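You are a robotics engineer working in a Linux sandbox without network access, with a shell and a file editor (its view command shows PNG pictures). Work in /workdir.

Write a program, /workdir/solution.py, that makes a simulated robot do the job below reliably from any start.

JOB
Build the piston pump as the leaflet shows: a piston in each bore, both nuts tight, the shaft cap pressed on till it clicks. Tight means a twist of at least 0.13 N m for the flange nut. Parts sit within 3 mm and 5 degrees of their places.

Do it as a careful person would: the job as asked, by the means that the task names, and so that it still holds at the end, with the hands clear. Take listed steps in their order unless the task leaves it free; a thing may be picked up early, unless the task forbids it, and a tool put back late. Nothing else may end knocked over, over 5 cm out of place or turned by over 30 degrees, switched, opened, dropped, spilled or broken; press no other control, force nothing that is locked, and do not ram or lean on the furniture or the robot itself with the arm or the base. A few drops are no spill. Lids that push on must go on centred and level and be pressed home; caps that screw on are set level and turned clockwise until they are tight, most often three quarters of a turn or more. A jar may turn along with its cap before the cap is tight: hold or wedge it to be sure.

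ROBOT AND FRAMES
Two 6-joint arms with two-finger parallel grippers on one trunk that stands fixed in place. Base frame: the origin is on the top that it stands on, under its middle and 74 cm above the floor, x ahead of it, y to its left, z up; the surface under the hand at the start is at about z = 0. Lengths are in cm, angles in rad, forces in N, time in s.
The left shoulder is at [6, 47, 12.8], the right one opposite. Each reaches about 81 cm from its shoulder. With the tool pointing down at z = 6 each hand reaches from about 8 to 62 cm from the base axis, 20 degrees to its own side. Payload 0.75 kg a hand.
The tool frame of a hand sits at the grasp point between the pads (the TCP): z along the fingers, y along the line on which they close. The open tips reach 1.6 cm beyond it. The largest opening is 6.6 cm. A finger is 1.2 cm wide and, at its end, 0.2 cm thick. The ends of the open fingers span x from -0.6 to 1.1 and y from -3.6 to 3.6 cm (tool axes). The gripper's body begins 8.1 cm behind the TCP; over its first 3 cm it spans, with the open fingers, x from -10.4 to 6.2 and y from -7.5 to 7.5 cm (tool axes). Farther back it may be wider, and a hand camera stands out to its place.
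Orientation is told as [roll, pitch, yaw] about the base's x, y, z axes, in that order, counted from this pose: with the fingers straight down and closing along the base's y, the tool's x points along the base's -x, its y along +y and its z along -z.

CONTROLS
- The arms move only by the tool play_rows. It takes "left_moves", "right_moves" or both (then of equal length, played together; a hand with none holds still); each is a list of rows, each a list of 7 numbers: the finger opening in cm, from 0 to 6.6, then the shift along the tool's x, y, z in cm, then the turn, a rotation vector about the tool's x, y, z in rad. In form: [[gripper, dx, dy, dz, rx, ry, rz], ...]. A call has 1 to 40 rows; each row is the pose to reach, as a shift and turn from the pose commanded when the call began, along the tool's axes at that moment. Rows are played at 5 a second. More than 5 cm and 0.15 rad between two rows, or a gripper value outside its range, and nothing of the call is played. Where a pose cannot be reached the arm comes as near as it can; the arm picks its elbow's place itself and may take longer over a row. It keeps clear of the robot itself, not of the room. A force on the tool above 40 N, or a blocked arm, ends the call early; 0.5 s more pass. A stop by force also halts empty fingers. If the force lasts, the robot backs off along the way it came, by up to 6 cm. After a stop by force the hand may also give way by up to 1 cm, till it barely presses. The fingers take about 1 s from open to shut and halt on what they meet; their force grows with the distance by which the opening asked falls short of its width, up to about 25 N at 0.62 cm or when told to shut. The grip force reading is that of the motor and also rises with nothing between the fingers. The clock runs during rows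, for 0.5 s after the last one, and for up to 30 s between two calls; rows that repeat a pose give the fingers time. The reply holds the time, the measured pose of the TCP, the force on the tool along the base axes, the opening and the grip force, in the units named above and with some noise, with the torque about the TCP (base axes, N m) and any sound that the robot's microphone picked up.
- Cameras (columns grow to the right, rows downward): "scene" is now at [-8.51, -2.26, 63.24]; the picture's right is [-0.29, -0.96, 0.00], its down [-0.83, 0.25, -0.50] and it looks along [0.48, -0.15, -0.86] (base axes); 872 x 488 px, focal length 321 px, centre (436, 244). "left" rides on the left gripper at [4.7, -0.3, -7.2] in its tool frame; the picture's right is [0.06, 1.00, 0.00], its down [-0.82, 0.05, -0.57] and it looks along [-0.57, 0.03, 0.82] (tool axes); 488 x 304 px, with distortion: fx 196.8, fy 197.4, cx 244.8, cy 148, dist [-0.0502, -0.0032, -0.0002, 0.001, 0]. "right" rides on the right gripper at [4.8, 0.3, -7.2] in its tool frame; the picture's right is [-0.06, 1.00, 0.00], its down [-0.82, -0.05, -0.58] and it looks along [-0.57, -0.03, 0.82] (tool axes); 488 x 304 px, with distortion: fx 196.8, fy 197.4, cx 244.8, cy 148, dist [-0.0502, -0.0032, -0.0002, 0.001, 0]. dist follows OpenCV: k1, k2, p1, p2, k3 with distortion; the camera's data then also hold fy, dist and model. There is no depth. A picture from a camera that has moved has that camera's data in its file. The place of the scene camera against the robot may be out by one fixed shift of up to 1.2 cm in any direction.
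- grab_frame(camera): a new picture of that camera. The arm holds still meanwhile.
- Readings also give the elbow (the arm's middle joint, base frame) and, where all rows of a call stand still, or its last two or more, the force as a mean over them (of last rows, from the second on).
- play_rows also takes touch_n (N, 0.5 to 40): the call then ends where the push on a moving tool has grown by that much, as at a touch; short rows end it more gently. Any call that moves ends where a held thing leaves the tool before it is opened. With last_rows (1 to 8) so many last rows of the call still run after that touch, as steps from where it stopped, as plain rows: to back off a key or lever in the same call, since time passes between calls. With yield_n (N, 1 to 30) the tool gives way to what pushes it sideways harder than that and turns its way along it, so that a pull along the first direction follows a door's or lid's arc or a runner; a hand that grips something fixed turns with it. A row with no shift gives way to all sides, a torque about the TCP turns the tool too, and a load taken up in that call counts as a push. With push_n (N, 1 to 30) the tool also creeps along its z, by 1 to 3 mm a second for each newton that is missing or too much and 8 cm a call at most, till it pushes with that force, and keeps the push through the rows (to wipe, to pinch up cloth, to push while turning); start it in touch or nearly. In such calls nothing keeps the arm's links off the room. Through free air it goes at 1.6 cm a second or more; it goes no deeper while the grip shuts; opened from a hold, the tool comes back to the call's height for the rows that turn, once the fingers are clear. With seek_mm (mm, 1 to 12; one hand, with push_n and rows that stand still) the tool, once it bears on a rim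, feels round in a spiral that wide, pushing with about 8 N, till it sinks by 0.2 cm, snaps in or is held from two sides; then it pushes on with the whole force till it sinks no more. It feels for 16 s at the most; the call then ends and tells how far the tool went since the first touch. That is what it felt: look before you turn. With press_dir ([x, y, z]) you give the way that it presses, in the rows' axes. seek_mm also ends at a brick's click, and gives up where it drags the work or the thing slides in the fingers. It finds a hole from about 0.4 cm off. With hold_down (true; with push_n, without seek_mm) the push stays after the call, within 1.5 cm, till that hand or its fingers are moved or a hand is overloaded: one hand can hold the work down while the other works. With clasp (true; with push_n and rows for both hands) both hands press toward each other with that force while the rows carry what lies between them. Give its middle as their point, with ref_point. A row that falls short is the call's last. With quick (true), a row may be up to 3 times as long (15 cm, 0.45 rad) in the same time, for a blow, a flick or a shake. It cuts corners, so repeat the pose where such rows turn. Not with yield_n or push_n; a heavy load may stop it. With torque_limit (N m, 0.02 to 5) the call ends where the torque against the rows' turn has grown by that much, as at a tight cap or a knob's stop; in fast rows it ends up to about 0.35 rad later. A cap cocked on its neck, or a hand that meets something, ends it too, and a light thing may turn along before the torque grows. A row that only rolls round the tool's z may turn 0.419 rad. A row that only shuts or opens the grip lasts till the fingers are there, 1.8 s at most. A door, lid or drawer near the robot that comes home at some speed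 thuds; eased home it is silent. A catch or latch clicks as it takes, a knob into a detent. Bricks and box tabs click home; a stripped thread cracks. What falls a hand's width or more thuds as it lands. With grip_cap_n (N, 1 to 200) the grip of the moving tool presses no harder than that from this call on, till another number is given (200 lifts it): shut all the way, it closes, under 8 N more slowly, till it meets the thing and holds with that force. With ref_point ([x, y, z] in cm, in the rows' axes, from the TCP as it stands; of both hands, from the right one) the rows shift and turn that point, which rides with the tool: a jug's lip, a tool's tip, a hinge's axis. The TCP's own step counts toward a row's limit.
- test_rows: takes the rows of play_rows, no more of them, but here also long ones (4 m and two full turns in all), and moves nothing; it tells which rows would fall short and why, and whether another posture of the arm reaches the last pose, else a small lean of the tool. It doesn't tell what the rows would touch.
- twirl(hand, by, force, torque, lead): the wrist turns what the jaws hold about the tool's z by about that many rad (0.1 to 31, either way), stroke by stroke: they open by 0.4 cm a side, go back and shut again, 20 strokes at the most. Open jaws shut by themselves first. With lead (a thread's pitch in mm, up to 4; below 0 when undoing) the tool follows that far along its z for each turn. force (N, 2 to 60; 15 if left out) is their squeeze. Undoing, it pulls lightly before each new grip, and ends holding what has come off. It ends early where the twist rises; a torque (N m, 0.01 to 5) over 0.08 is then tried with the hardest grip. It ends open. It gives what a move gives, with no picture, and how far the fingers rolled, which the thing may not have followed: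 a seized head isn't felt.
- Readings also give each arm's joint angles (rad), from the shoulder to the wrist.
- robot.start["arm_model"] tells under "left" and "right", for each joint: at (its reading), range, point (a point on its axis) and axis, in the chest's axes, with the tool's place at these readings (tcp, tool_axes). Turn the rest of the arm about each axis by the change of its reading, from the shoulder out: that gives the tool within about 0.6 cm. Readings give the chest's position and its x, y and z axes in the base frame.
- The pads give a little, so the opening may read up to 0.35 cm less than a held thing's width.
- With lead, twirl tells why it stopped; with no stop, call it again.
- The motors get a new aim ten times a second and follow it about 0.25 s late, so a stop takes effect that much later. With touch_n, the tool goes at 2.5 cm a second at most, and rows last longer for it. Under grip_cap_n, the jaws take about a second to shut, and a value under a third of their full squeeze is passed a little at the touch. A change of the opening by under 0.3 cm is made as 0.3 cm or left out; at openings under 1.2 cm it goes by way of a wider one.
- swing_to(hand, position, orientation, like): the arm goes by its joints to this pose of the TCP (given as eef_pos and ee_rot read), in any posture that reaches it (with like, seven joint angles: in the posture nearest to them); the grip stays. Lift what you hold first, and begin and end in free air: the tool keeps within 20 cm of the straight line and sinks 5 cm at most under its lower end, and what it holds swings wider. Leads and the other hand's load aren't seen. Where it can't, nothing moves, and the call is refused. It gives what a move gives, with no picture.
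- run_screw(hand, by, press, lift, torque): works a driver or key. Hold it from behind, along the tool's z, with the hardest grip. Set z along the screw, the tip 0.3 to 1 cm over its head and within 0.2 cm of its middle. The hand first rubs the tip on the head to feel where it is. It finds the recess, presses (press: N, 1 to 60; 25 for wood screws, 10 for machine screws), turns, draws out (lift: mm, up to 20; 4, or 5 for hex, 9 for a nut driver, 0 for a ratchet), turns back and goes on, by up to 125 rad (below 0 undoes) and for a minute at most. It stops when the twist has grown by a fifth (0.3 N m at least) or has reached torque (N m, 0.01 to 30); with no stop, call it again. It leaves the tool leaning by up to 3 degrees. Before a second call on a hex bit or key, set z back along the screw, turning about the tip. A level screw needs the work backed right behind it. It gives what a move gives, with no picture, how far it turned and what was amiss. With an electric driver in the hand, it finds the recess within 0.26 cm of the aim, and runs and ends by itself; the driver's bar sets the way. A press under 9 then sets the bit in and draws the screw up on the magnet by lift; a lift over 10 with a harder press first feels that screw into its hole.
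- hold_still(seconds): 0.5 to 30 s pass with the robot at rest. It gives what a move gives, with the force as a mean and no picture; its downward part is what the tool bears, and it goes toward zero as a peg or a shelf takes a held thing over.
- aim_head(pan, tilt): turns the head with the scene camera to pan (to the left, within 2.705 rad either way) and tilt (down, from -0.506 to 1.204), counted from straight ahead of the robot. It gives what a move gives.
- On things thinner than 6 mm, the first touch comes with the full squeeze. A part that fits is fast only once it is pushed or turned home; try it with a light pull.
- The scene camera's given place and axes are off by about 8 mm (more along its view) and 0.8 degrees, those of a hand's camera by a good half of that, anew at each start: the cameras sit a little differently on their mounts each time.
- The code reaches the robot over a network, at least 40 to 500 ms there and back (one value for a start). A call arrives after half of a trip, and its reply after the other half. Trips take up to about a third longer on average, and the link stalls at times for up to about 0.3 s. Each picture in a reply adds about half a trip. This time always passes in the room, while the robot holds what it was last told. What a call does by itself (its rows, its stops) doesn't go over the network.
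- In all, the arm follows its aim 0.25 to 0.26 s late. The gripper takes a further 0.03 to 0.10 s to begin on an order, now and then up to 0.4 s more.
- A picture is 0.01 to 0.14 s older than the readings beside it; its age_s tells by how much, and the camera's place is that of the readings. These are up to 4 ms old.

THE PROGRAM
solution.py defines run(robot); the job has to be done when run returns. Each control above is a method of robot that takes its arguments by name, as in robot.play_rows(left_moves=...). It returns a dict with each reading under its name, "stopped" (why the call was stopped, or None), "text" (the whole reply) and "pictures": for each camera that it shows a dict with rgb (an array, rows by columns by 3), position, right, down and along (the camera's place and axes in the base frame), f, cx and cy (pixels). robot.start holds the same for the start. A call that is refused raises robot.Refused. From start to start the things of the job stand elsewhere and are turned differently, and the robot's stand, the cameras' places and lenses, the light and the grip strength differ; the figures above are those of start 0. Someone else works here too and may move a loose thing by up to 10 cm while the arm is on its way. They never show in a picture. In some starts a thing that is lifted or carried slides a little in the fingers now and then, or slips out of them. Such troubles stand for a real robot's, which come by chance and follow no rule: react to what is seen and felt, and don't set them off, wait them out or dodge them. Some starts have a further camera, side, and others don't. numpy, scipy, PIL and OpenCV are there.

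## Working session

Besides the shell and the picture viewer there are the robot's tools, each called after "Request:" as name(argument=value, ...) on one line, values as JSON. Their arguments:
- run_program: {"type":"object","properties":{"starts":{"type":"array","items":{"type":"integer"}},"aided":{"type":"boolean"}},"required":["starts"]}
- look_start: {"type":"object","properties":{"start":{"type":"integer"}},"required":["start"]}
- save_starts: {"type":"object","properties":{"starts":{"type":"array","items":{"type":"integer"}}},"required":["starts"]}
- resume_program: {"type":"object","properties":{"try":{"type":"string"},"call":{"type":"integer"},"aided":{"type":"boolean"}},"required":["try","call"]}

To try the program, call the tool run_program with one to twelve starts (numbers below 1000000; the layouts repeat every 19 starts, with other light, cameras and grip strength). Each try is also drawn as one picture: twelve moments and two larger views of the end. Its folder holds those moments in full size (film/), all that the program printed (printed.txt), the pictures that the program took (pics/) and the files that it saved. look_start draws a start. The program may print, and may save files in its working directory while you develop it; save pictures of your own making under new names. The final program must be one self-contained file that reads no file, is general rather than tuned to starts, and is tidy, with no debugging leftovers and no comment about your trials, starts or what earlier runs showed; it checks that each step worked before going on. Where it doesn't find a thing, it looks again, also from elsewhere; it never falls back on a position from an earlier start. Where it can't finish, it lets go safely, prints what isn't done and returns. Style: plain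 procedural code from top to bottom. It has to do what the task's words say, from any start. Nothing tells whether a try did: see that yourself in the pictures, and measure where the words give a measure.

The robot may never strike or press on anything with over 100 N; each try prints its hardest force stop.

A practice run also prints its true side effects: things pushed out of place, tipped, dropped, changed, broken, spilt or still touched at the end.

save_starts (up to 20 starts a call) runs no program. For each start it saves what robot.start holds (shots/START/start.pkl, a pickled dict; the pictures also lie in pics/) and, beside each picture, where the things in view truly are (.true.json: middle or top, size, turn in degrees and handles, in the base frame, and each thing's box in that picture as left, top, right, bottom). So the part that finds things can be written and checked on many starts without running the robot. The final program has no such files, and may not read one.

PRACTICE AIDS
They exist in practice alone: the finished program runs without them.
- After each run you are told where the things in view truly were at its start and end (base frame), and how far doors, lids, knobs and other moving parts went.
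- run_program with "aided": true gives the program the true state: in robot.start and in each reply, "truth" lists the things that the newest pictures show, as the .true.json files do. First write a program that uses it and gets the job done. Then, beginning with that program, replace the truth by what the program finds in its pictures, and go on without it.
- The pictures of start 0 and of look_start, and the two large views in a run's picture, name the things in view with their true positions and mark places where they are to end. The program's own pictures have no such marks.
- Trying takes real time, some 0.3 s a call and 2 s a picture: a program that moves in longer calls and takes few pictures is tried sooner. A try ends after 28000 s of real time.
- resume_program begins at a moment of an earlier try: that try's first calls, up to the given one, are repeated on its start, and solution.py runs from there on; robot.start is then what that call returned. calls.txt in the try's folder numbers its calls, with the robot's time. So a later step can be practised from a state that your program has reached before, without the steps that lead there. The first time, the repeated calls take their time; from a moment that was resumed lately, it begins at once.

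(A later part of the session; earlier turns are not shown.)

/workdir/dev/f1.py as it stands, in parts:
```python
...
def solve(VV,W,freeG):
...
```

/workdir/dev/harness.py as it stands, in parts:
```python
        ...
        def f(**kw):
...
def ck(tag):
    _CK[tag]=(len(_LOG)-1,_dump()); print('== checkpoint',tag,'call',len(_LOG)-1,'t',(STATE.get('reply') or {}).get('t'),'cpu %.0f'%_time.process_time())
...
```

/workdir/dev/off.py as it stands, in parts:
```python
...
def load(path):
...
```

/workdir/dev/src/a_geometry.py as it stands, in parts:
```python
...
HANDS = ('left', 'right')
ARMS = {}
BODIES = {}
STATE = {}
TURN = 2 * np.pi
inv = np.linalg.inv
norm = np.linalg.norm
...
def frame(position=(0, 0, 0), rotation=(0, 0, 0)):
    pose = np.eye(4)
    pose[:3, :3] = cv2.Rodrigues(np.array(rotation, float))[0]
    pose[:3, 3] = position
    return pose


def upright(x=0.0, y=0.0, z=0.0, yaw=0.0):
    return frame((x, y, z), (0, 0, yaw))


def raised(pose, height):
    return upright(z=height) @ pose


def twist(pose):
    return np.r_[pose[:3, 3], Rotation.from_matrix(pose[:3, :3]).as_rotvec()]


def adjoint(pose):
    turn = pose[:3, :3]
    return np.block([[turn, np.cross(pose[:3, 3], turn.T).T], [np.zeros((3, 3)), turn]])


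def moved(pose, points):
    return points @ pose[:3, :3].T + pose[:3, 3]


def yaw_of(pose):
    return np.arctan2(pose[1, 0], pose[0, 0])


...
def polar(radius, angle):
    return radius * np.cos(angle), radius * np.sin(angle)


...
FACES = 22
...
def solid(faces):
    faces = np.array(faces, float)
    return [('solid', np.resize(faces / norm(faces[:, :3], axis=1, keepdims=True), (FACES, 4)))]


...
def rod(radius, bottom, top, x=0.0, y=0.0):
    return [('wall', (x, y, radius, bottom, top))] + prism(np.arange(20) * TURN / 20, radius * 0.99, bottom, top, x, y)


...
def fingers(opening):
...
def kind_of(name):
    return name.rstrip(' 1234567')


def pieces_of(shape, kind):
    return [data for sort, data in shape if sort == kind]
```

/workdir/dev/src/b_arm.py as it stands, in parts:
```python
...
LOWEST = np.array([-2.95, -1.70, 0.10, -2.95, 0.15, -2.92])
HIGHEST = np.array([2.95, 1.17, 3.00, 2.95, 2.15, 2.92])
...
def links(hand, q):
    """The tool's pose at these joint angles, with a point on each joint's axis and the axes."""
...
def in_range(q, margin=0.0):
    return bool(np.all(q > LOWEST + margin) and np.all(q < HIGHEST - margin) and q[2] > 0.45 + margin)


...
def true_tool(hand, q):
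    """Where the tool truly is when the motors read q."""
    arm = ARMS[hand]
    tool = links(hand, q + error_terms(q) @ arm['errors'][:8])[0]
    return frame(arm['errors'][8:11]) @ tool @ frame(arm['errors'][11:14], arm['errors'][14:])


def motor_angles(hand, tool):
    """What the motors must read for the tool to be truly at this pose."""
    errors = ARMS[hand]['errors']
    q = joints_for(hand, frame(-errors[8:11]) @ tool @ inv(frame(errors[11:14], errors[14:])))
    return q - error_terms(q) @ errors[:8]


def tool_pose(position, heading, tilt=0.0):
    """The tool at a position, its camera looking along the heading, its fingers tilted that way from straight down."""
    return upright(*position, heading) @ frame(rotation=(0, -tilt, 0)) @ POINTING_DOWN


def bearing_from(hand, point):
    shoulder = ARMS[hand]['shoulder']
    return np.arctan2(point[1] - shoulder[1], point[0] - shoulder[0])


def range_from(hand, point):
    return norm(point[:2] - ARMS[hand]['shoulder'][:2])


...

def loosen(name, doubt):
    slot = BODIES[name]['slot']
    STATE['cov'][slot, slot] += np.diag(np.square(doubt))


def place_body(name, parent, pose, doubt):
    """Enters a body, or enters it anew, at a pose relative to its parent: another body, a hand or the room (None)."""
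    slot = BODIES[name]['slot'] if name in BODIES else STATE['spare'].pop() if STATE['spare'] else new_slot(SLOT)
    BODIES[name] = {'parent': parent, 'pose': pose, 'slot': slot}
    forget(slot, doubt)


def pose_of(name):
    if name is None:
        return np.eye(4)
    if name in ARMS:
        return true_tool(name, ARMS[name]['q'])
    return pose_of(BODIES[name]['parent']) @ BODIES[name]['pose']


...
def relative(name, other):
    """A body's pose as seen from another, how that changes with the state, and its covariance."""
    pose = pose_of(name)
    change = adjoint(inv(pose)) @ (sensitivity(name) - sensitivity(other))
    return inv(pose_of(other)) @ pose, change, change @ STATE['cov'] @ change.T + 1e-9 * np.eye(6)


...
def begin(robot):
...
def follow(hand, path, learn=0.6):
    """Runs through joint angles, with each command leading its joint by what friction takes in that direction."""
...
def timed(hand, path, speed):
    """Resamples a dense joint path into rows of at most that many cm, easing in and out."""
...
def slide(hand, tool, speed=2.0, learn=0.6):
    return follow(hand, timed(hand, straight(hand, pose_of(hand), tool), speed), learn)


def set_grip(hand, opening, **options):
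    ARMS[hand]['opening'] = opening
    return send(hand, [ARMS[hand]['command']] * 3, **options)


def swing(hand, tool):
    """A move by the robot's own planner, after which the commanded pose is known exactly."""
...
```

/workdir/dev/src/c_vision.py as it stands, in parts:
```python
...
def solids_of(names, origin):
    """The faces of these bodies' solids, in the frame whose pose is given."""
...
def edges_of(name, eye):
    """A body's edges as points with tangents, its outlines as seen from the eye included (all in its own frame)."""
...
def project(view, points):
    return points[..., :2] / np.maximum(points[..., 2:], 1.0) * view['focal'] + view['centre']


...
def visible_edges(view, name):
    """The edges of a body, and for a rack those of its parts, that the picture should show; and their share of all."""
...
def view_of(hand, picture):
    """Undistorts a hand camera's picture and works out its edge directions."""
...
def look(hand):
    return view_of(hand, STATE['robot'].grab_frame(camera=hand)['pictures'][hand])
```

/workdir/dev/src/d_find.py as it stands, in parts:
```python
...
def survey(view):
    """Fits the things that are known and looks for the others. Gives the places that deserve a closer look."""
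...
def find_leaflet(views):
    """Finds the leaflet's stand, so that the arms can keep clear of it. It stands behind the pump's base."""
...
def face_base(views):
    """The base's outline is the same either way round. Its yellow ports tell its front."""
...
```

```bash
cd /workdir/dev; cat src/d_find.py; cat harness.py; cat p1.py; cat mk.sh; cat lib.py
```

```text
# ---------------------------------------------------------------- finding things

ON_TABLE = (5, 5, 0.02, 0.001, 0.001, 0.3)
IN_RACK = (0.05, 0.05, 0.02, 0.005, 0.005, 0.05)
PAINTED = {'base': ('blue', 22, 12), 'plate rack': ('green', 25, 8), 'piston rack': ('green', 17, 8.4), 'shaft rack': ('green', 16, 9)}
HUES = {'green': (80, 185), 'blue': (195, 240)}
SYMMETRY = {'barrel': 7, 'retainer': 7, 'housing': 2, 'valve plate': 2, 'nut': 6}
LANDMARKS = (*PAINTED, 'barrel', 'housing')


def camera_of(view):
    return true_tool(view['hand'], view['q']) @ BODIES[view['camera']]['pose']


def on_plane(view, pixels, height):
    camera = pose_of(view['camera'])
    rays = np.c_[(pixels - view['centre']) / view['focal'], np.ones(len(pixels))] @ camera[:3, :3].T
    return camera[:3, 3] + rays * (height - camera[2, 3]) / np.minimum(rays[:, 2:], -0.01)


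def in_work_area(points):
    return np.min([norm(points[..., :2] - arm['shoulder'][:2], axis=-1) for arm in ARMS.values()], 0) < 76


def patches(view, colour):
    """Patches of a paint as rectangles on the table: middle, direction, length and width."""
    hue, saturation, value = cv2.split(cv2.cvtColor(np.maximum(view['image'], 0), cv2.COLOR_RGB2HSV))
    mask = (hue > HUES[colour][0]) & (hue < HUES[colour][1]) & (saturation > 0.2) & (value > 35) & (view['valid'] > 0)
    mask = cv2.morphologyEx(mask.astype(np.uint8), cv2.MORPH_CLOSE, np.ones((3, 3)))
    found = []
    for contour in cv2.findContours(mask, cv2.RETR_EXTERNAL, cv2.CHAIN_APPROX_NONE)[0]:
        points = on_plane(view, contour[:, 0], 1.2)
        if cv2.contourArea(contour) > 150 and in_work_area(points).all():
            middle, sides, angle = cv2.minAreaRect(points[:, :2].astype(np.float32))
            if 4 < min(sides) < 18 and 8 < max(sides) < 31:
                found.append((np.array(middle), np.radians(angle + 90 * (sides[1] > sides[0])), max(sides), min(sides)))
    return found


def drop_body(name):
    for child in children(name):
        drop_body(child)
    STATE['spare'].append(BODIES.pop(name)['slot'])


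def enter(name, pose):
    """Enters a thing that stands on the table, a rack together with its parts."""
    place_body(name, None, pose, ON_TABLE)
    for part, position in RACKS.get(name, {}).items():
        place_body(part, name, frame(position), IN_RACK)


def choose(view, guesses, least):
    """Tries (name, pose) guesses on a picture and keeps the one that fits best, if it is good enough."""
    results = []
    for name, pose in guesses:
        enter(name, pose)
        results.append((best_fit(view, name, (0.6, 0.6, 0.6, 0.03, 0.03, 0.05)), name, pose))
        drop_body(name)
    results = [result for result in results if result[0]['merit'] >= least and result[0]['share'] > 0.6]
    if not results:
        return False
    found, name, pose = max(results, key=lambda result: result[0]['merit'])
    enter(name, pose)
    take_in(name, view['camera'], found['pose'], found['cov'])
    return True


def seen_at(view, points, spots):
    """A body's points in the camera's frame, for each (x, y, z, yaw) spot in the room at which it may stand."""
    flat = np.exp(1j * spots[:, 3:]) * (points[:, 0] + 1j * points[:, 1])
    return moved(inv(camera_of(view)), np.dstack([flat.real, flat.imag, points[:, 2] + 0 * flat.real]) + spots[:, None, :3])


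def agreement(view, edges, spots, blur):
    """How well the picture bears out these edges at each spot."""
    points = seen_at(view, edges[:, :3], spots)
    pixels = project(view, points)
    along = project(view, seen_at(view, edges[:, :3] + 0.1 * edges[:, 3:], spots)) - pixels
    weights = -doubled(along / (norm(along, axis=2, keepdims=True) + 1e-9))
    return ((sample(edge_field(view, blur), pixels) * weights).sum(2) * (points[..., 2] > 2)).mean(1)


def round_guesses(view, name, height=0.0):
    """Where on the table a round part may stand, judged by the circles on top of it."""
    rows, columns = np.mgrid[8:view['image'].shape[0] - 8:1.5, 8:view['image'].shape[1] - 8:1.5]
    edges = np.vstack(pieces_of(shape_of_kind(name), 'edge'))
    top = edges[:, 2].max()
    circles = edges[(edges[:, 2] > 0.75 * top) & (np.abs((edges[:, :2] * edges[:, 3:5]).sum(1)) < 1e-6)]
    points = on_plane(view, np.c_[columns.ravel(), rows.ravel()], height + top)
    points = points[in_work_area(points) & (norm(points - pose_of(view['camera'])[:3, 3], axis=1) < 70)]
    spots = np.c_[points[:, :2], np.full(len(points), height), np.zeros(len(points))]
    circles = circles[::1 + len(circles) // 60]
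    scores = np.concatenate([[]] + [agreement(view, circles, spots[k:k + 8000], 0.8) for k in range(0, len(spots), 8000)])
    guesses = []
    while len(guesses) < 4 and scores.max(initial=0) > 0.2:
        spot = spots[scores.argmax()]
        scores[norm(spots - spot, axis=1) < 1.5] = 0
        turned = spot + np.outer(np.arange(0, TURN / SYMMETRY.get(kind_of(name), 99), 0.06), (0, 0, 0, 1))
        guesses.append((name, upright(*turned[agreement(view, edges[edges[:, 2] > 0], turned, 0.8).argmax()])))
    return guesses


def shape_of_kind(name):
    return SHAPES[kind_of(name)]


def near_known(point, names, distance):
    return any(norm(pose_of(name)[:2, 3] - point[:2]) < distance for name in names if name in BODIES)


def survey(view):
    """Fits the things that are known and looks for the others. Gives the places that deserve a closer look."""
    for name in sorted(set(LANDMARKS) & set(BODIES), key=lambda known: (known not in PAINTED, -visible_edges(view, known)[1], known)):
        if visible_edges(view, name)[1] > 0.4:
            fit(view, name, 0.42)
    leads = []
    for colour in HUES:
        for middle, direction, length, width in patches(view, colour):
            names = [name for name, paint in PAINTED.items() if paint[0] == colour]
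            if not near_known(middle, names, 8):
                guesses = [(name, upright(*middle, 0, direction + flip)) for name in names for flip in (0, np.pi)
                           if name not in BODIES and -1.5 < length - PAINTED[name][1] < 3 and -1.2 < width - PAINTED[name][2] < 4]
                if not choose(view, guesses, 0.5):
                    leads.append((colour, middle, length * width))
    for name in ('barrel', 'housing'):
        if name not in BODIES:
            choose(view, round_guesses(view, name), 0.5)
    return leads


def print_map(view):
    """Positive where the picture shows printed paper, negative on bare floor and on colours."""
    _, saturation, value = cv2.split(cv2.cvtColor(np.maximum(view['image'], 0), cv2.COLOR_RGB2HSV))
    busy = cv2.blur((norm(view['fields'][0], axis=2) > 0.55).astype(np.float32), (13, 13))
    grey = np.clip((0.32 - cv2.GaussianBlur(saturation, (0, 0), 1.5)) / 0.06, 0, 1)
    rating = grey * np.clip(busy * 5 - 0.2, -0.2, 1) - (1 - grey)
    return cv2.GaussianBlur((rating * (value > 50) * view['valid']).astype(np.float32), (0, 0), 3)


def find_leaflet(views):
    """Finds the leaflet's stand, so that the arms can keep clear of it. It stands behind the pump's base."""
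    base = pose_of('base')
    spots = np.mgrid[-45:46:2.5, 10:61:2.5, 0:1, -0.8:0.81:0.1].reshape(4, -1).T
    spots = np.c_[moved(base, spots[:, :3]), spots[:, 3] + yaw_of(base)]
    face = np.array([(x, 15.3 * up, 26.4 * up) for x in np.linspace(-19, 19, 6) for up in (0.08, 0.36, 0.64, 0.92)])
    edges = np.vstack(pieces_of(SHAPES['leaflet'], 'edge'))
    maps = [print_map(view) for view in views]
    for blur, keep, scatter in ((0, 100, 2.0), (4, 60, 1.2), (2.5, 20, 0.6), (1.5, 10, 0.3), (0.8, 1, 0)):
        scores = 0
        for view, printed in zip(views, maps):
            points = seen_at(view, face, spots)
            scores += (sample(printed, project(view, points)) * (points[..., 2] > 2)).mean(1)
            scores += 1.5 * agreement(view, edges, spots, blur) if blur else 0
        spots = np.repeat(spots[np.argsort(-scores)[:keep]], 2000 // keep, 0)
        spots += RANDOM.standard_normal(spots.shape) * (1, 1, 0, 0.04) * scatter
    if scores.max() > 0.4:
        place_body('leaflet', 'base', inv(base) @ upright(*spots[0]), np.full(6, 1e-4))
    return scores.max() > 0.4


def face_base(views):
    """The base's outline is the same either way round. Its yellow ports tell its front."""
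    ports = np.array([(x, y, 2.4) for x in (-2.1, 2.1) for y in (-4.9, -4.5, -4.1)])
    front = 0
    for view in views:
        for side in (1, -1):
            points = moved(inv(camera_of(view)) @ pose_of('base'), ports * (1, side, 1))
            red, green, blue = sample(view['image'], project(view, points)[None])[0].T
            front += side * np.sum(np.maximum(2 * green - red - blue - 25, 0) * (red > green) * (points[:, 2] > 2))
    if front < 0:
        slot, signs = BODIES['base']['slot'], np.array([-1, -1, 1, -1, -1, 1])
        BODIES['base']['pose'] = BODIES['base']['pose'] @ upright(yaw=np.pi)
        STATE['cov'][slot, :] *= signs[:, None]
        STATE['cov'][:, slot] *= signs


# ---- dev harness
import pickle as _pk, time as _time, traceback as _tb, types as _ty
np.set_printoptions(precision=3,suppress=True,linewidth=220)
_LOG=[]
def _wrap(robot):
    w=_ty.SimpleNamespace(start=robot.start,Refused=robot.Refused); _LOG.append(('start',{},robot.start))
    def mk(n):
        def f(**kw):
            try: r=getattr(robot,n)(**kw)
            except robot.Refused as e:
                _LOG.append((n,kw,str(e))); print('REFUSED',n,e); raise
            _LOG.append((n,kw,r)); STATE['reply']=r if 't' in r else STATE.get('reply')
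            if r.get('stopped'): print('#',len(_LOG)-1,'STOPPED',r['stopped'])
            t=r.get('text','')
            for k in ('sound','Sound','heard','short','could not'):
                if k in t: print('#',len(_LOG)-1,'TEXT',[l for l in t.split('\n') if k in l]); break
            return r
        return f
    for n in('play_rows','test_rows','grab_frame','twirl','swing_to','hold_still','aim_head'): setattr(w,n,mk(n))
    return w
def _dump():
    return _pk.dumps((ARMS,BODIES,{k:v for k,v in STATE.items() if k not in('robot','views','reply')}))
_CK={}
def ck(tag):
    _CK[tag]=(len(_LOG)-1,_dump()); print('== checkpoint',tag,'call',len(_LOG)-1,'t',(STATE.get('reply') or {}).get('t'),'cpu %.0f'%_time.process_time())
def restore(robot,blob):
    a,b,s=_pk.loads(blob); ARMS.update(a); BODIES.update(b); STATE.update(s); STATE['robot']=robot; STATE['views']=[]
def run(robot):
    try: main(_wrap(robot))
    except Exception: _tb.print_exc(); print(_tb.format_exc()[-1500:])
    finally:
        _pk.dump(_LOG,open('log.pkl','wb')); _pk.dump(_CK,open('ck.pkl','wb'))
def main(robot):
    begin(robot)
    for h in HANDS:
        slide(h,raised(pose_of(h),max(0.1,36-pose_of(h)[2,3])),2.8)
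    for h,s in(('left',-1),('right',1)):
        sh=ARMS[h]['shoulder']
        swing(h,tool_pose((sh[0]+26,sh[1],36),0))
    for h,s in(('left',-1),('right',1)):
        sh=ARMS[h]['shoulder']
        for r,a,t in((24,15,0),(24,55,0),(24,90,0),(40,62,.25),(42,38,.25),(42,14,.25),(26,0,0)):
            a=s*np.radians(a); x,y=polar(r,a); T=tool_pose((sh[0]+x,sh[1]+y,36),a,t); q=motor_angles(h,T)
            follow(h,timed(h,np.linspace(ARMS[h]['q'],q,12),2.8))
            print(h,in_range(q),(ARMS[h]['q']-q)*1000,(ARMS[h]['lead']*1000).round().tolist())
            if r!=26: robot.grab_frame(camera=h)
#!/bin/bash
cd /workdir/dev; cat src/*.py harness.py "$@" > ../solution.py; python3 -m py_compile ../solution.py
import glob,pickle,types,sys,time,json
exec(compile(''.join(open(f).read() for f in sorted(glob.glob('/workdir/dev/src/*.py'))),'src','exec'))
np.set_printoptions(precision=3,suppress=True,linewidth=220)
def overlay(view,names,S=3,col=((255,0,255),(0,255,255),(0,255,0),(0,0,255),(255,255,0))):
    im=cv2.resize(np.clip(view['image'],0,255).astype(np.uint8),None,fx=S,fy=S,interpolation=cv2.INTER_CUBIC)[...,::-1].copy()
    for k,n in enumerate(names):
        e,_=visible_edges(view,n)
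        for u in project(view,moved(inv(pose_of(view['camera']))@pose_of(n),e[:,:3])): cv2.circle(im,tuple(np.round(((u+.5)*S-.5)*16).astype(int).tolist()),int(5*S+2),col[k%len(col)],-1,cv2.LINE_AA,4)
    return im
def sheet(ims,cols,f):
    ims=ims+[0*ims[0]]*(-len(ims)%cols); cv2.imwrite(f,np.vstack([np.hstack(ims[k:k+cols]) for k in range(0,len(ims),cols)]))
def reset(start):
    ARMS.clear(); BODIES.clear(); STATE.clear(); begin(types.SimpleNamespace(start=start))
```

View /workdir/start0/pics/000_scene.png

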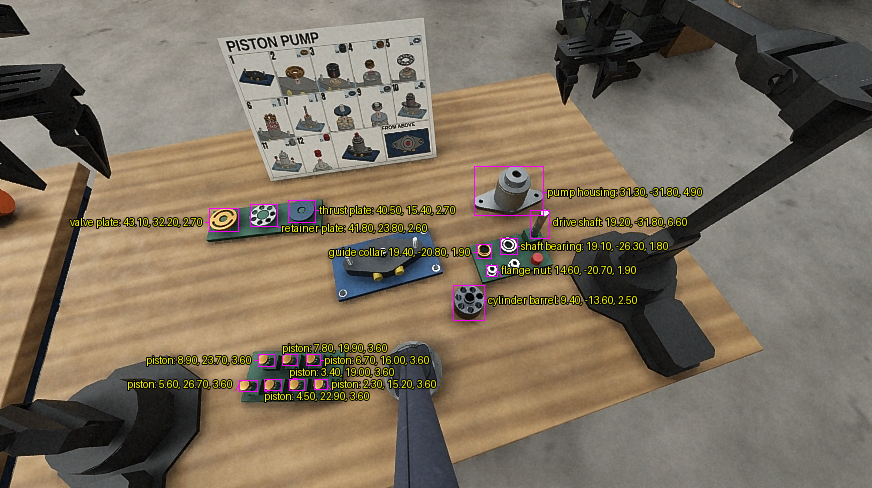

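```bash
cd /workdir; cat dev/t2.py; ls runs; ls runs/007_start0 runs/007_start0/film; ls shots; ls shots/0 shots/0/pics; python3 -c "
import json;print(json.dumps(json.load(open('shots/0/pics/000_scene.true.json')))[:6000])"
```

```text
from lib import *
_bf=best_fit
def best_fit(view,name,search=None):
    f=_bf(view,name,search); OUT.append(f"{'?' if search else ''}{name[:7]} {f['merit']:.2f}/{f['share']:.1f}"); return f
import lib; lib.best_fit=best_fit
for s in map(int,sys.argv[1:]):
    L=pickle.load(open(f'../runs/007_start{s}/log.pkl','rb')); st=L[0][2]; reset(st); OUT=[]; ims=[]; VV=[]
    for h in HANDS: fit(view_of(h,st['pictures'][h]),h+' fingers')
    for n,kw,r in L[1:]:
        if isinstance(r,str): continue
        if 't' in r: note(r)
        else:
            h=kw['camera']; OUT=[]; t=time.time(); v=view_of(h,r['pictures'][h]); survey(v); print(s,h,'%.1fs'%(time.time()-t),' '.join(OUT)); ims.append(overlay(v,[n for n in LANDMARKS if n in BODIES],1)); VV.append(v)
    for n in LANDMARKS+('valve plate','shaft','piston 1'):
        if n in BODIES: print('  ',n,pose_of(n)[:3,3].round(1),round(np.degrees(yaw_of(pose_of(n)))),end='')
    print(); 
    for h in HANDS: print('  ',h,np.degrees(ARMS[h]['errors'][:8]).round(1),ARMS[h]['errors'][8:11])
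    print([ {k:x[k] for k in('centre','yaw')} for n,kw,r in L if not isinstance(r,str) for x in r.get('truth',[]) if 'leaflet' in x['name']][:1])
    sheet(ims,4,f'/tmp/s{s}.png'); pickle.dump((ARMS,BODIES,STATE['cov'],VV),open(f'/tmp/sv{s}.pkl','wb'))
002_start18
003_start0
004_start0
005_start0
005_start5
006_start0
007_start0
007_start18
007_start4
007_start6
007_start9
runs/007_start0:
calls.txt
ck.pkl
film
film.png
log.pkl
pics
printed.txt
solution.py

runs/007_start0/film:
00_0s.png
01_5s.png
02_12s.png
03_12s.png
04_18s.png
05_24s.png
06_29s.png
07_35s.png
08_42s.png
09_42s.png
10_48s.png
11_48s.png
0
1
10
11
12
13
14
15
16
17
18
2
3
4
5
6
7
8
9
shots/0:
pics
start.pkl

shots/0/pics:
000_left.json
000_left.png
000_left.true.json
000_right.json
000_right.png
000_right.true.json
000_scene.json
000_scene.png
000_scene.true.json
{"time_s": 0.0, "things": [{"name": "valve plate", "centre": [43.1, 32.2, 2.7], "size": [5.8, 5.8, 0.6], "yaw": -99.0, "tilt": 0, "foot_top_z": [2.4, 3.0], "box": [209, 208, 238, 231]}, {"name": "cylinder barrel", "centre": [9.4, -13.6, 2.5], "size": [5.8, 5.8, 5.0], "yaw": -91.0, "tilt": 0, "foot_top_z": [0.0, 5.0], "box": [453, 285, 484, 320]}, {"name": "guide collar", "centre": [19.4, -20.8, 1.9], "size": [3.0, 3.0, 1.4], "yaw": -91.0, "tilt": 0, "foot_top_z": [1.2, 2.6], "box": [477, 244, 491, 258]}, {"name": "retainer plate", "centre": [41.8, 23.8, 2.6], "size": [5.8, 5.8, 0.4], "yaw": -99.0, "tilt": 0, "foot_top_z": [2.4, 2.8], "box": [250, 204, 277, 226]}, {"name": "piston", "centre": [5.6, 26.7, 3.6], "size": [1.6, 1.6, 4.7], "yaw": -106.0, "tilt": 0, "foot_top_z": [1.2, 5.9], "box": [239, 380, 257, 391]}, {"name": "piston", "centre": [4.5, 22.9, 3.6], "size": [1.6, 1.6, 4.7], "yaw": -106.0, "tilt": 0, "foot_top_z": [1.2, 5.9], "box":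 [264, 379, 281, 390]}, {"name": "piston", "centre": [3.4, 19.0, 3.6], "size": [1.6, 1.6, 4.7], "yaw": -106.0, "tilt": 0, "foot_top_z": [1.2, 5.9], "box": [289, 379, 304, 390]}, {"name": "piston", "centre": [2.3, 15.2, 3.6], "size": [1.6, 1.6, 4.7], "yaw": -106.0, "tilt": 0, "foot_top_z": [1.2, 5.9], "box": [314, 379, 327, 389]}, {"name": "piston", "centre": [8.9, 23.7, 3.6], "size": [1.6, 1.6, 4.7], "yaw": -106.0, "tilt": 0, "foot_top_z": [1.2, 5.9], "box": [258, 354, 274, 366]}, {"name": "piston", "centre": [7.8, 19.9, 3.6], "size": [1.6, 1.6, 4.7], "yaw": -106.0, "tilt": 0, "foot_top_z": [1.2, 5.9], "box": [282, 354, 297, 365]}, {"name": "piston", "centre": [6.7, 16.0, 3.6], "size": [1.6, 1.6, 4.7], "yaw": -106.0, "tilt": 0, "foot_top_z": [1.2, 5.9], "box": [306, 354, 320, 365]}, {"name": "drive shaft", "centre": [19.2, -31.8, 6.6], "size": [1.6, 1.6, 10.8], "yaw": -91.0, "tilt": 0, "foot_top_z": [1.2, 12.0], "box": [530, 210, 549, 238]}, {"name": "thrust plate", "centre": [40.5, 15.4, 2.7], "size": [5.8, 5.8, 0.6], "yaw": -99.0, "tilt": 0, "foot_top_z": [2.4, 3.0], "box": [288, 200, 315, 222]}, {"name": "shaft bearing", "centre": [19.1, -26.3, 1.8], "size": [3.5, 3.5, 1.1], "yaw": -91.0, "tilt": 0, "foot_top_z": [1.2, 2.3], "box": [500, 238, 517, 254]}, {"name": "pump housing", "centre": [31.3, -31.8, 4.9], "size": [16.7, 8.0, 9.8], "yaw": -99.0, "tilt": 0, "foot_top_z": [0.0, 9.8], "box": [474, 166, 543, 215]}, {"name": "flange nut", "centre": [14.6, -20.7, 1.9], "size": [2.2, 2.2, 1.4], "yaw": -91.0, "tilt": 0, "foot_top_z": [1.2, 2.6], "box": [486, 265, 497, 276]}]}
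```

```bash
cd /workdir/dev; cat > src/e_plan.py <<'EOF'
# ---------------------------------------------------------------- planning grips and ways

TIP = np.array([0.37, 0, 1.63])
SPINS = 42
TILTS = (0, 0.15, 0.3, 0.45, 0.6)
# For each kind of part: its width between the pads, the fingertips' height on it, the opening to come with, its height.
GRIPS = {'valve plate': (5.76, 0.1, 6.6, 0.6), 'barrel': (5.76, 2.2, 6.6, 5.0), 'collar': (2.98, 0.25, 4.0, 1.4),
         'retainer': (5.76, -0.2, 6.6, 0.4), 'piston': (1.58, 4.1, 2.6, 4.7), 'shaft': (1.58, 8.6, 2.8, 10.8),
         'thrust plate': (5.76, -0.1, 6.6, 0.6), 'bearing': (3.48, 0.25, 4.5, 1.1), 'housing': (4.78, 8.2, 6.2, 9.8),
         'nut': (1.68, 0.45, 2.8, 1.4), 'cap': (2.18, 0.7, 3.2, 1.9)}


def grid(xs, ys, zs):
    return np.stack(np.meshgrid(xs, ys, zs), -1).reshape(-1, 3)


def hull_points(opening):
    """Points all over the gripper, in the tool's frame."""
    points = [grid(np.linspace(-2.5, 3, 3), np.linspace(-1, 1, 9) * max(5.3, opening / 2 + 4.2), (-8.1, -11)),
              grid((-10.4, -8, -5.5), (-2.5, 0, 2.5), (-8.3, -11, -14)), grid((6.2, 4), (-1.5, 1.5), (-7.5, -10)),
              grid((-3, 3), (-3, 3), (-14, -17, -20, -23))]
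    for back in (0, 0.5, 1, 1.7, 2.5, 3.3, 4.2, 5.2, 6.2, 7.4, 8.6):
        across = np.linspace(max(-0.122 - 0.366 * back, -2.5), 0.875 + 0.197 * back, 3 + int(back / 2))
        for side in (1, -1):
            points.append(grid(across, side * (opening / 2 + np.array([0.1 * back, 0.21 + 0.44 * back])), (TIP[2] - back,)))
    return np.vstack(points)


def obstacles(without=()):
    """The solids of all things that stand in the room, with the table and the robot's own column and feet."""
    names = [name for name in BODIES if name not in without and BODIES[name]['parent'] not in HANDS]
    fixed = solid([(0, 0, 1, 0)]) + rod(5.5, 0, 3) + rod(3.5, 0, 70, -1)
    for arm in ARMS.values():
        fixed += rod(10.5, 0, 5, *arm['shoulder'][:2])
    return np.concatenate([pieces_of(fixed, 'solid'), solids_of(names, np.eye(4))])


def clearance(points, solids):
    middle = points.mean(0)
    near = (solids[..., :3] @ middle - solids[..., 3]).max(1) < norm(points - middle, axis=1).max() + 4
    solids = solids[near].astype(np.float32)
    gaps = points.astype(np.float32) @ solids[..., :3].reshape(-1, 3).T - solids[..., 3].ravel()
    return gaps.reshape(len(points), -1, FACES).max(2).min(initial=4)


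def arm_clearance(hand, q):
    """How far the forearm stays from the leaflet, the only thing that is tall enough to be in its way."""
    if 'leaflet' not in BODIES:
        return 4
    _, points, _ = links(hand, q)
    return clearance(np.linspace(points[2], points[3], 8), solids_of(['leaflet'], np.eye(4))) - 3 + 4 * 0


def grip_on(name, spin, tilt):
    """The tool's pose in the frame of the part that it grips."""
    return tool_pose((0, 0, GRIPS[kind_of(name)][1]), spin, tilt) @ frame(-TIP)


def awkwardness(hand, tool, rise, points, solids):
    """The cost of working at a pose and straight above it: infinite if it is out of reach or something is in the way."""
    postures = [motor_angles(hand, raised(tool, height)) for height in (0, rise)]
    if not all(in_range(q, 0.06) for q in postures):
        return np.inf
    gap = min(clearance(moved(raised(tool, height), points), solids) for height in (0, rise / 2, rise))
    cramped = clearance(moved(tool, points[points[:, 2] < -2]), solids)
    if gap < -0.05 or min(arm_clearance(hand, q) for q in postures) < 0.5:
        return np.inf
    return (4 * max(0, 0.5 - gap) + 2 * max(0, 1.5 - cramped) + 3 * max(0, 1.0 - postures[1][2])
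            + 0.15 * postures[0][5] ** 2 + 0.3 * abs(postures[0][3]))


def plan_move(name, source, goal, rise, hands=HANDS):
    """The best hand and grip to take a part from one pose to another. Gives the cost, hand, grip and the turned goal."""
    kind = kind_of(name)
    width, height, opening, top = GRIPS[kind]
    solids, points = obstacles([name]), hull_points(opening)
    spins = np.arange(SPINS) * TURN / SPINS
    turns = np.subtract.outer(np.arange(SPINS), np.arange(SPINS)) % (SPINS // SYMMETRY.get(kind, SPINS))
    best = np.inf, None, None, None
    for tilt in TILTS[:1] if kind == 'nut' else TILTS:
        for hand in hands if best[0] > 2 * tilt else ():
            grips = [grip_on(name, spin, tilt) for spin in spins]
            taking = [awkwardness(hand, source @ grip, top - height + 2.5, points, solids)
                      if kind != 'nut' or k % 7 == 0 else np.inf for k, grip in enumerate(grips)]
            if min(taking) < best[0]:
                putting = [awkwardness(hand, raised(goal, RELEASE.get(kind, 0)) @ grip, rise, points, solids) for grip in grips]
                costs = np.where(turns == 0, np.add.outer(taking, putting), np.inf) + 2 * tilt
                take, put = np.unravel_index(costs.argmin(), costs.shape)
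                if costs[take, put] < best[0]:
                    best = costs[take, put], hand, grips[take], goal @ upright(yaw=spins[put] - spins[take])
    return best


RELEASE = {'piston': 0.7}


def within_reach(hand, tool):
    """Joint angles for a pose; where it is too far or too high, with the fingers tilted away from the shoulder."""
    across = np.array([*polar(1, bearing_from(hand, tool[:3, 3]) - TURN / 4), 0])
    for tilt in np.arange(0, 1.2, 0.05):
        q = motor_angles(hand, frame(tool[:3, 3], across * tilt) @ frame(-tool[:3, 3]) @ tool)
        if in_range(q, 0.08):
            break
    return np.clip(q, LOWEST + 0.08, HIGHEST - 0.08)


def through(postures):
    legs = [np.linspace(a, b, 2 + int(np.abs(b - a).max() / 0.04))[1:] for a, b in zip(postures, postures[1:])]
    return np.vstack([postures[0], *legs])


def travel(hand, tool):
    """Goes to a pose in free air by the lowest way that is clear of everything."""
    arm = ARMS[hand]
    points, solids = hull_points(max(arm['opening'], arm['width'])), obstacles()
    if arm['held']:
        points = np.vstack([points, moved(BODIES[arm['held']]['pose'], edges_of(arm['held'], np.array([99, 0, 0]))[::3, :3])])
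    ends = pose_of(hand), tool
    ways = []
    for pull, height in [(0, 0)] + [(pull, height) for height in (12, 16, 20, 25, 31, 38, 45) for pull in (0, 0.35)]:
        vias = []
        for end in ends:
            inward = (arm['shoulder'] - end[:3, 3]) * (1, 1, 0) * pull * (range_from(hand, end[:3, 3]) > 34)
            high = raised(end, max(0, height - end[2, 3]))
            vias.append([within_reach(hand, high), within_reach(hand, frame(inward) @ high)])
        path = through([arm['q'], *vias[0], *vias[1][::-1], within_reach(hand, tool)])
        tools = [true_tool(hand, q) for q in path]
        away = [min(norm(pose[:3, 3] - end[:3, 3]) for end in ends) for pose in tools]
        spare = min(min(clearance(moved(pose, points), solids), arm_clearance(hand, q)) - min(2.0, 0.3 * distance)
                    for pose, q, distance in zip(tools, path, away))
        ways.append((spare, path))
        if spare > 0:
            break
    return follow(hand, timed(hand, max(ways, key=lambda way: way[0])[1], 3.0))


def park(hand):
    travel(hand, tool_pose(ARMS[hand]['shoulder'] * (1, 1, 0) + (26, 0, 36), 0))


# ---------------------------------------------------------------- fine moves

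JOINT_SETS = [np.array([mask >> joint & 1 for joint in range(6)], bool) for mask in range(64)]
JERK = np.array([2, 3, 2.5, 2, 2, 2]) / 1000


def miss(hand, q, goal, point):
    """What the tool lacks of a pose: the shift of a point that rides with it, and the turn (in the room's axes)."""
    tool = true_tool(hand, q)
    return np.r_[moved(goal, point) - moved(tool, point), twist(goal @ inv(tool))[3:]]


def step_to(hand, goal, point, slack, speed=0.6, learn=0.4):
    """One short move toward a pose. Joints move by jerks, so only those are used that are worth it; tells if any was."""
    q = ARMS[hand]['q']
    _, origins, axes = links(hand, q)
    slopes = np.c_[np.cross(axes, moved(links(hand, q)[0], point) - origins), axes].T / np.array(slack)[:, None]
    lack = miss(hand, q, goal, point) / slack
    jerks = (norm(slopes, axis=0) * JERK) ** 2 + 0.1

    def solved(used, lack):
        change = np.zeros(6)
        change[used] = np.linalg.solve(slopes[:, used].T @ slopes[:, used] + np.eye(used.sum()), slopes[:, used].T @ lack)
        return change

    used = min(JOINT_SETS, key=lambda used: norm(slopes @ solved(used, lack) - lack) ** 2 + jerks[used].sum())
    if not used.any():
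        return False
    target = q + solved(used, lack)
    target += solved(used, miss(hand, target, goal, point) / slack)
    follow(hand, timed(hand, np.linspace(q, target, 4), speed), learn)
    return True


def home_in(hand, goal, point, slack, tries=5):
    for _ in range(tries):
        lack = miss(hand, ARMS[hand]['q'], goal, point)
        if np.all(np.abs(lack) < 1.3 * np.array(slack)) or not step_to(hand, goal, point, slack):
            break
EOF
sed -i 's/ - 3 + 4 \* 0/ - 3/' src/e_plan.py
python3 - <<'EOF'
import re
s=open('/workdir/dev/src/e_plan.py').read()
s=s.replace("""    if 'leaflet' not in BODIES:
        return 4
    _, points, _ = links(hand, q)
    return clearance(np.linspace(points[2], points[3], 8), solids_of(['leaflet'], np.eye(4))) - 3""","""    if 'leaflet' not in BODIES:
        return 4
    points = links(hand, q)[1]
    return clearance(np.linspace(points[2], points[3], 8), solids_of(['leaflet'], np.eye(4)) + (0, 0, 0, 3))""")
open('/workdir/dev/src/e_plan.py','w').write(s)
EOF
cat > src/f_search.py <<'EOF'
# ---------------------------------------------------------------- the first look round

# Places to look from: distance from the shoulder, angle toward the middle, and tilt of the fingers.
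LOOKOUTS = ((24, 15, 0), (24, 55, 0), (24, 90, 0), (40, 62, 0.25), (42, 38, 0.25), (42, 14, 0.25))
HIGH = 36


def lookout(hand, distance, degrees, tilt):
    shoulder = ARMS[hand]['shoulder']
    heading = -np.sign(shoulder[1]) * np.radians(degrees)
    return tool_pose((*shoulder[:2] + polar(distance, heading), HIGH), heading, tilt)


def look_round():
    """Finds the base, the racks, the loose parts and the leaflet."""
    views, leads = [], []
    for hand in HANDS:
        fit(view_of(hand, STATE['robot'].start['pictures'][hand]), hand + ' fingers')
        start = pose_of(hand)
        rising = [within_reach(hand, raised(start, height)) for height in np.linspace(0, max(1, HIGH - start[2, 3]), 6)[1:]]
        follow(hand, timed(hand, through([ARMS[hand]['q'], *rising, motor_angles(hand, lookout(hand, 26, 0, 0))]), 3.0))
        swing(hand, lookout(hand, 26, 0, 0))
    for hand in HANDS:
        for place in LOOKOUTS:
            follow(hand, timed(hand, through([ARMS[hand]['q'], motor_angles(hand, lookout(hand, *place))]), 3.0))
            views.append(look(hand))
            leads += survey(views[-1])
        follow(hand, timed(hand, through([ARMS[hand]['q'], motor_angles(hand, lookout(hand, 26, 0, 0))]), 3.0))
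    face_base(views)
    find_leaflet(views)
EOF
cat > t6.py <<'EOF'
from lib import *
for s in (0,4,6,18):
    a,b,cov,VV=pickle.load(open(f'/tmp/sv{s}.pkl','rb')); ARMS.clear();BODIES.clear(); ARMS.update(a); BODIES.update(b); STATE.update(cov=cov,spare=[])
    face_base(VV); find_leaflet(VV)
    B=pose_of('base')
    for n,z,rise,xy in(('valve plate',4,3,0),('barrel',4.6,3,0),('collar',8.6,3,0),('retainer',9.5,2,0),('piston 1',5.55,5,2.1),('shaft',5.6,5.5,0),('thrust plate',10.25,7.5,0),('bearing',10.85,7,0),('housing',4,13.5,0),('nut 1',5.2,3,6.8),('nut 2',5.2,3,-6.8),('cap',14.6,3,0)):
        if n not in BODIES: continue
        t=time.time(); c,h,g,G=plan_move(n,pose_of(n),B@upright(xy,0,z),rise)
        if h: print(s,n,'%.2f'%c,h,'tilt %.2f'%np.arccos(-g[2,2]),motor_angles(h,pose_of(n)@g),motor_angles(h,G@g),'%.1fs'%(time.time()-t))
        else: print(s,n,'NONE')
EOF
ls /tmp/sv*.pkl; python3 t6.py
```

```text
/tmp/sv0.pkl
/tmp/sv18.pkl
/tmp/sv4.pkl
/tmp/sv6.pkl
0 valve plate 1.69 left tilt 0.00 [-0.411  0.285  1.851  0.023  0.963  0.562] [-1.246  0.597  1.273  0.023  1.229 -0.42 ] 0.5s
0 barrel 0.02 right tilt 0.00 [1.463 0.128 2.092 0.021 0.915 0.179] [ 1.209  0.563  1.229  0.02   1.342 -0.093] 0.1s
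0 collar 1.01 right tilt 0.00 [ 1.093  0.028  2.259  0.021  0.847 -0.036] [1.208 0.548 1.185 0.02  1.401 0.055] 0.3s
0 retainer 0.01 left tilt 0.00 [-0.603  0.372  1.724  0.023  1.003 -0.079] [-1.249  0.553  1.17   0.023  1.375  0.025] 0.1s
0 piston 1 0.31 left tilt 0.15 [-1.646 -0.448  2.577  0.01   0.82   0.063] [-1.261  0.505  1.246  0.019  1.197  0.015] 0.3s
0 shaft 0.30 right tilt 0.15 [ 0.867 -0.573  2.496  0.008  1.064  0.042] [1.214 0.401 1.254 0.005 1.33  0.064] 0.2s
0 thrust plate 0.31 left tilt 0.15 [-0.767  0.404  1.675  0.01   0.87   0.064] [-1.246  0.43   1.351  0.017  1.167  0.03 ] 0.2s
0 bearing 2.34 right tilt 0.00 [ 1.003 -0.115  2.434  0.021  0.816  0.024] [1.208 0.537 1.128 0.02  1.469 0.055] 0.4s
0 housing 0.70 right tilt 0.30 [ 0.503 -0.299  2.375  0.086  0.764 -0.236] [ 1.261  0.321  1.468 -0.125  1.078  0.457] 0.2s
0 nut 1 0.26 right tilt 0.00 [ 1.255 -0.025  2.319  0.021  0.842 -0.323] [ 1.158  0.363  1.601  0.02   1.169 -0.443] 0.1s
0 nut 2 1.51 right tilt 0.00 [ 1.195 -0.168  2.483  0.021  0.821 -0.383] [ 1.252  0.872  0.704  0.02   1.557 -0.35 ] 0.1s
0 cap 1.12 right tilt 0.30 [ 1.44  -0.4    2.716 -0.388  0.81   1.637] [ 1.222  0.286  1.416 -0.016  1.134  0.079] 0.4s
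4 valve plate 1.67 right tilt 0.00 [ 1.792 -0.389  2.635  0.053  0.895  0.327] [ 1.329  0.528  1.381  0.053  1.236 -0.369] 0.7s
4 barrel 0.02 left tilt 0.00 [-0.933  0.474  1.562  0.022  1.119  0.088] [-1.353  0.513  1.329  0.022  1.313 -0.213] 0.1s
4 collar 1.01 left tilt 0.00 [-1.115  0.127  2.137  0.022  0.888  0.067] [-1.354  0.495  1.288  0.022  1.371 -0.065] 0.4s
4 retainer 0.04 right tilt 0.00 [ 1.642 -0.111  2.388  0.053  0.865 -0.122] [1.324 0.477 1.285 0.053 1.382 0.224] 0.2s
4 piston 1 0.11 right tilt 0.00 [ 0.627 -0.281  2.43   0.053  0.993 -0.055] [ 1.335  0.553  1.147  0.053  1.445 -0.063] 0.1s
4 shaft 0.15 left tilt 0.00 [-0.885 -0.317  2.307  0.022  1.16  -0.002] [-1.354  0.468  1.154  0.022  1.533 -0.065] 0.1s
4 thrust plate 0.03 right tilt 0.00 [1.558 0.121 2.09  0.053 0.932 0.093] [ 1.326  0.472  1.266  0.053  1.407 -0.072] 0.1s
4 bearing 2.05 left tilt 0.00 [-1.012  0.002  2.306  0.022  0.843  0.02 ] [-1.354  0.48   1.238  0.022  1.437 -0.065] 0.4s
4 housing 0.67 left tilt 0.15 [-1.848 -0.454  2.482  0.111  0.994 -0.551] [-1.34   0.361  1.397 -0.015  1.251  0.257] 0.2s
4 nut 1 0.25 left tilt 0.00 [-0.99   0.192  2.034  0.022  0.927 -0.407] [-1.321  0.316  1.689  0.022  1.149  0.267] 0.1s
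4 nut 2 0.96 left tilt 0.00 [-0.908  0.084  2.188  0.022  0.879  0.723] [-1.383  0.797  0.864  0.022  1.495  0.205] 0.1s
4 cap 1.53 left tilt 0.00 [-0.77  -0.015  2.308  0.022  0.859 -0.485] [-1.354  0.466  1.12   0.022  1.569 -0.065] 0.4s
6 valve plate 2.14 right tilt 0.00 [ 0.164 -0.203  2.481 -0.085  0.83  -0.647] [ 0.78   0.787  0.93  -0.085  1.393  0.079] 0.5s
6 barrel NONE
6 collar NONE
6 retainer 0.36 right tilt 0.15 [ 0.476 -0.23   2.529 -0.011  0.669 -0.387] [ 0.786  0.612  1.075 -0.1    1.273  0.088] 0.2s
6 piston 1 0.62 right tilt 0.30 [ 0.079  0.215  1.881 -0.001  0.72  -0.257] [ 0.786  0.55   1.194 -0.018  1.073 -0.235] 0.3s
6 shaft NONE
6 thrust plate 0.64 right tilt 0.30 [ 0.753 -0.177  2.502  0.03   0.492 -0.298] [ 0.755  0.492  1.273 -0.007  1.053 -0.271] 0.2s
6 bearing NONE
6 housing NONE
6 nut 1 NONE
6 nut 2 NONE
6 cap NONE
18 valve plate 1.72 right tilt 0.00 [ 0.511  0.038  2.209 -0.074  0.872 -0.68 ] [ 1.332  0.484  1.471 -0.075  1.164 -0.165] 0.6s
18 barrel 0.02 left tilt 0.00 [-1.001  0.316  1.81  -0.01   1.021  0.236] [-1.32   0.614  1.146 -0.01   1.388 -0.124] 0.2s
18 retainer 0.05 right tilt 0.00 [ 0.78   0.08   2.166 -0.074  0.873 -0.112] [ 1.329  0.43   1.379 -0.075  1.311  0.132] 0.1s
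18 piston 1 0.63 right tilt 0.30 [ 0.828  0.649  1.172  0.008  1.007 -0.287] [ 1.352  0.264  1.653 -0.028  0.906 -0.166] 0.3s
18 thrust plate 0.04 right tilt 0.00 [ 1.017  0.169  2.038 -0.074  0.912 -0.025] [ 1.33   0.423  1.36  -0.075  1.336 -0.016] 0.2s
18 housing 1.15 left tilt 0.30 [-2.134  0.002  2.054  0.319  0.987 -1.342] [-1.293  0.353  1.422 -0.09   1.081  0.23 ] 0.3s
```

```bash
cd /workdir/dev; python3 - <<'EOF'
s=open('src/b_arm.py').read()
s=s.replace('''def loosen(name, doubt):
    slot = BODIES[name]['slot']
    STATE['cov'][slot, slot] += np.diag(np.square(doubt))
''','''def loosen(name, doubt, about=np.eye(4)):
    """Adds doubt to a body's pose, given in a frame that is placed relative to the body."""
    slot, spread = BODIES[name]['slot'], adjoint(about) * doubt
    STATE['cov'][slot, slot] += spread @ spread.T
''')
open('src/b_arm.py','w').write(s)
EOF
cat > src/g_work.py <<'EOF'
# ---------------------------------------------------------------- taking and putting

ROUGH = np.array([0.08, 0.08, 0.15, 0.02, 0.02, 0.03])
FINE = np.array([0.025, 0.025, 0.15, 0.015, 0.015, 0.015])
IN_GRIP = np.array([0.08, 0.03, 0.06, 0.015, 0.04, 0.02])
IN_PLACE = np.array([0.06, 0.06, 0.03, 0.008, 0.008, 0.03])


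def levelled(pose):
    return upright(*pose[:3, 3], yaw_of(pose))


def refit(view, names):
    return {name: fit(view, name) for name in names if name in BODIES}


def take(name, hand, grip):
    arm = ARMS[hand]
    width, height, arm['opening'], top = GRIPS[kind_of(name)]
    rack = BODIES[name]['parent']
    travel(hand, raised(levelled(pose_of(name)) @ grip, top - height + 2.5))
    refit(look(hand), [rack, name])
    step_to(hand, raised(levelled(pose_of(name)) @ grip, top - height + 0.6), TIP, ROUGH)
    refit(look(hand), [hand + ' fingers', rack, name])
    goal = levelled(pose_of(name)) @ grip
    home_in(hand, raised(goal, top - height + 0.3), TIP, ROUGH)
    home_in(hand, goal, TIP, ROUGH * (1, 1, 0.3, 1, 1, 1))
    look(hand)
    set_grip(hand, 0)
    held = inv(pose_of(hand)) @ pose_of(name)
    held = frame((0, -moved(held, np.array([0, 0, height]))[1], 0)) @ held
    place_body(name, hand, held, np.zeros(6))
    loosen(name, IN_GRIP, inv(held) @ frame(TIP))
    arm['held'] = name
    look(hand)
    slide(hand, raised(pose_of(hand), 4.0), 1.0)
    refit(look(hand), [name])


def tool_for(name, pose):
    return pose @ inv(BODIES[name]['pose'])


def put(name, carrier, seat, entry):
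    hand = BODIES[name]['parent']
    arm = ARMS[hand]

    def aim(height):
        return tool_for(name, raised(levelled(pose_of(carrier)) @ seat, height))

    travel(hand, aim(entry + 2.2))
    for height in (entry + 0.9, entry + 0.35):
        loosen(name, IN_GRIP / 3, inv(BODIES[name]['pose']) @ frame(TIP))
        refit(look(hand), [name, 'base', 'barrel' if BODIES['barrel']['parent'] == 'base' else None])
        home_in(hand, aim(height), BODIES[name]['pose'][:3, 3], FINE)
    refit(look(hand), [name, 'base', 'barrel' if BODIES['barrel']['parent'] == 'base' else None])
    release = RELEASE.get(kind_of(name), -0.3)
    heights = np.linspace(entry - 0.4, release, 2 + int((entry - release) / 1.2))
    for height in heights:
        step_to(hand, aim(height), BODIES[name]['pose'][:3, 3], FINE * (2, 2, 0.5, 1, 1, 1), learn=0)
        now = relative(name, carrier)[0]
        print('   height %.2f at' % height, twist(inv(seat) @ now), STATE['reply'][hand + '_force'])
        if (inv(seat) @ now)[2, 3] > max(height, 0) + 0.45:
            print('   STUCK')
            look(hand)
            return False
    look(hand)
    set_grip(hand, GRIPS[kind_of(name)][2])
    arm['held'] = None
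    place_body(name, carrier, seat, IN_PLACE)
    slide(hand, raised(pose_of(hand), entry + 3), 1.0)
    refit(look(hand), ['base', name])
    print('   rests at', twist(inv(seat) @ BODIES[name]['pose']))
    return True


def move(name, carrier, seat, entry):
    cost, hand, grip, goal = plan_move(name, levelled(pose_of(name)), levelled(pose_of(carrier)) @ seat, entry + 1.5)
    print('MOVE', name, hand, 'cost %.2f tilt %.2f' % (cost, np.arccos(-grip[2, 2])))
    other = HANDS[hand == 'left']
    if STATE.get('busy') == other:
        park(other)
    STATE['busy'] = hand
    take(name, hand, grip)
    ck(name + ' taken')
    done = put(name, carrier, inv(levelled(pose_of(carrier))) @ goal, entry)
    ck(name)
    return done
EOF
cat >> harness.py <<'EOF'
def _debug():
    g=globals()
    _bf=best_fit; _st=step_to; _lk=look; _sg=set_grip; _tr=travel
    def bf(view,name,search=None):
        p0=relative(name,view['camera'])[0]; f=_bf(view,name,search)
        if _V and 'pose' in f: print('    fit %-12s %.2f/%.2f'%(name,f['merit'],f['share']),twist(inv(p0)@f['pose']))
        if _V and _VIEW and _VIEW[0] is view: _VIEW[2].append(name)
        return f
    def st(hand,goal,point,slack,*a,**k):
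        _flush(); q=ARMS[hand]['q']; m0=miss(hand,q,goal,point); r=_st(hand,goal,point,slack,*a,**k)
        if _V: print('    step',len(_LOG)-1,m0[:3],'->',miss(hand,ARMS[hand]['q'],goal,point),'dq',((ARMS[hand]['q']-q)*1000).round().astype(int)) if r else print('    step: none',m0)
        return r
    def lk(hand):
        _flush(); v=_lk(hand); _VIEW[:]=[v,len(_LOG)-1,[]]
        if _V: print('  look',len(_LOG)-1)
        return v
    def sg(hand,opening,**k):
        _flush(); q=ARMS[hand]['q']; r=_sg(hand,opening,**k)
        if _V: print('  grip',len(_LOG)-1,opening,'-> width',r[hand+'_width'],'force',r[hand+'_grasp_force'],'dq',((ARMS[hand]['q']-q)*1000).round().astype(int),r[hand+'_force'])
        return r
    def tr(hand,tool):
        _flush(); r=_tr(hand,tool)
        if _V: print('  travel',len(_LOG)-1,'miss',miss(hand,ARMS[hand]['q'],tool,TIP),'lead',((ARMS[hand]['command']-ARMS[hand]['q'])*1000).round().astype(int),r[hand+'_force'])
        return r
    _sd=send
    def sd(*a,**k): _flush(); return _sd(*a,**k)
    g.update(best_fit=bf,step_to=st,look=lk,set_grip=sg,travel=tr,send=sd)
_V=[]; _VIEW=[]
def _flush():
    if _V and _VIEW:
        view,n,names=_VIEW; _VIEW.clear(); S=2
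        im=cv2.resize(np.clip(view['image'],0,255).astype(np.uint8),None,fx=S,fy=S,interpolation=cv2.INTER_CUBIC)[...,::-1].copy()
        col=((255,0,255),(0,255,255),(0,255,0),(0,0,255),(255,255,0))
        for k,nm in enumerate(dict.fromkeys(names)):
            if nm not in BODIES: continue
            e,_=visible_edges(view,nm)
            for u in project(view,moved(inv(pose_of(view['camera']))@pose_of(nm),e[:,:3])): cv2.circle(im,tuple(np.round(((u+.5)*S-.5)*16).astype(int).tolist()),12,col[k%5],-1,cv2.LINE_AA,4)
        cv2.putText(im,str(n),(8,24),0,0.8,(0,0,255),2); cv2.imwrite('o%03d.jpg'%n,im,[1,93])
_debug()
EOF
cat > p2.py <<'EOF'
def main(robot):
    begin(robot); look_round(); ck('survey'); _V.append(1)
    for a in (('valve plate','base',upright(z=4),1.6),('barrel','base',upright(z=4.6),1.0),('collar','barrel',upright(z=4),1.0),('retainer','barrel',upright(z=4.9),0.5)):
        if not move(*a): break
    _flush()
EOF
./mk.sh p2.py
```

```text
(no output)
```

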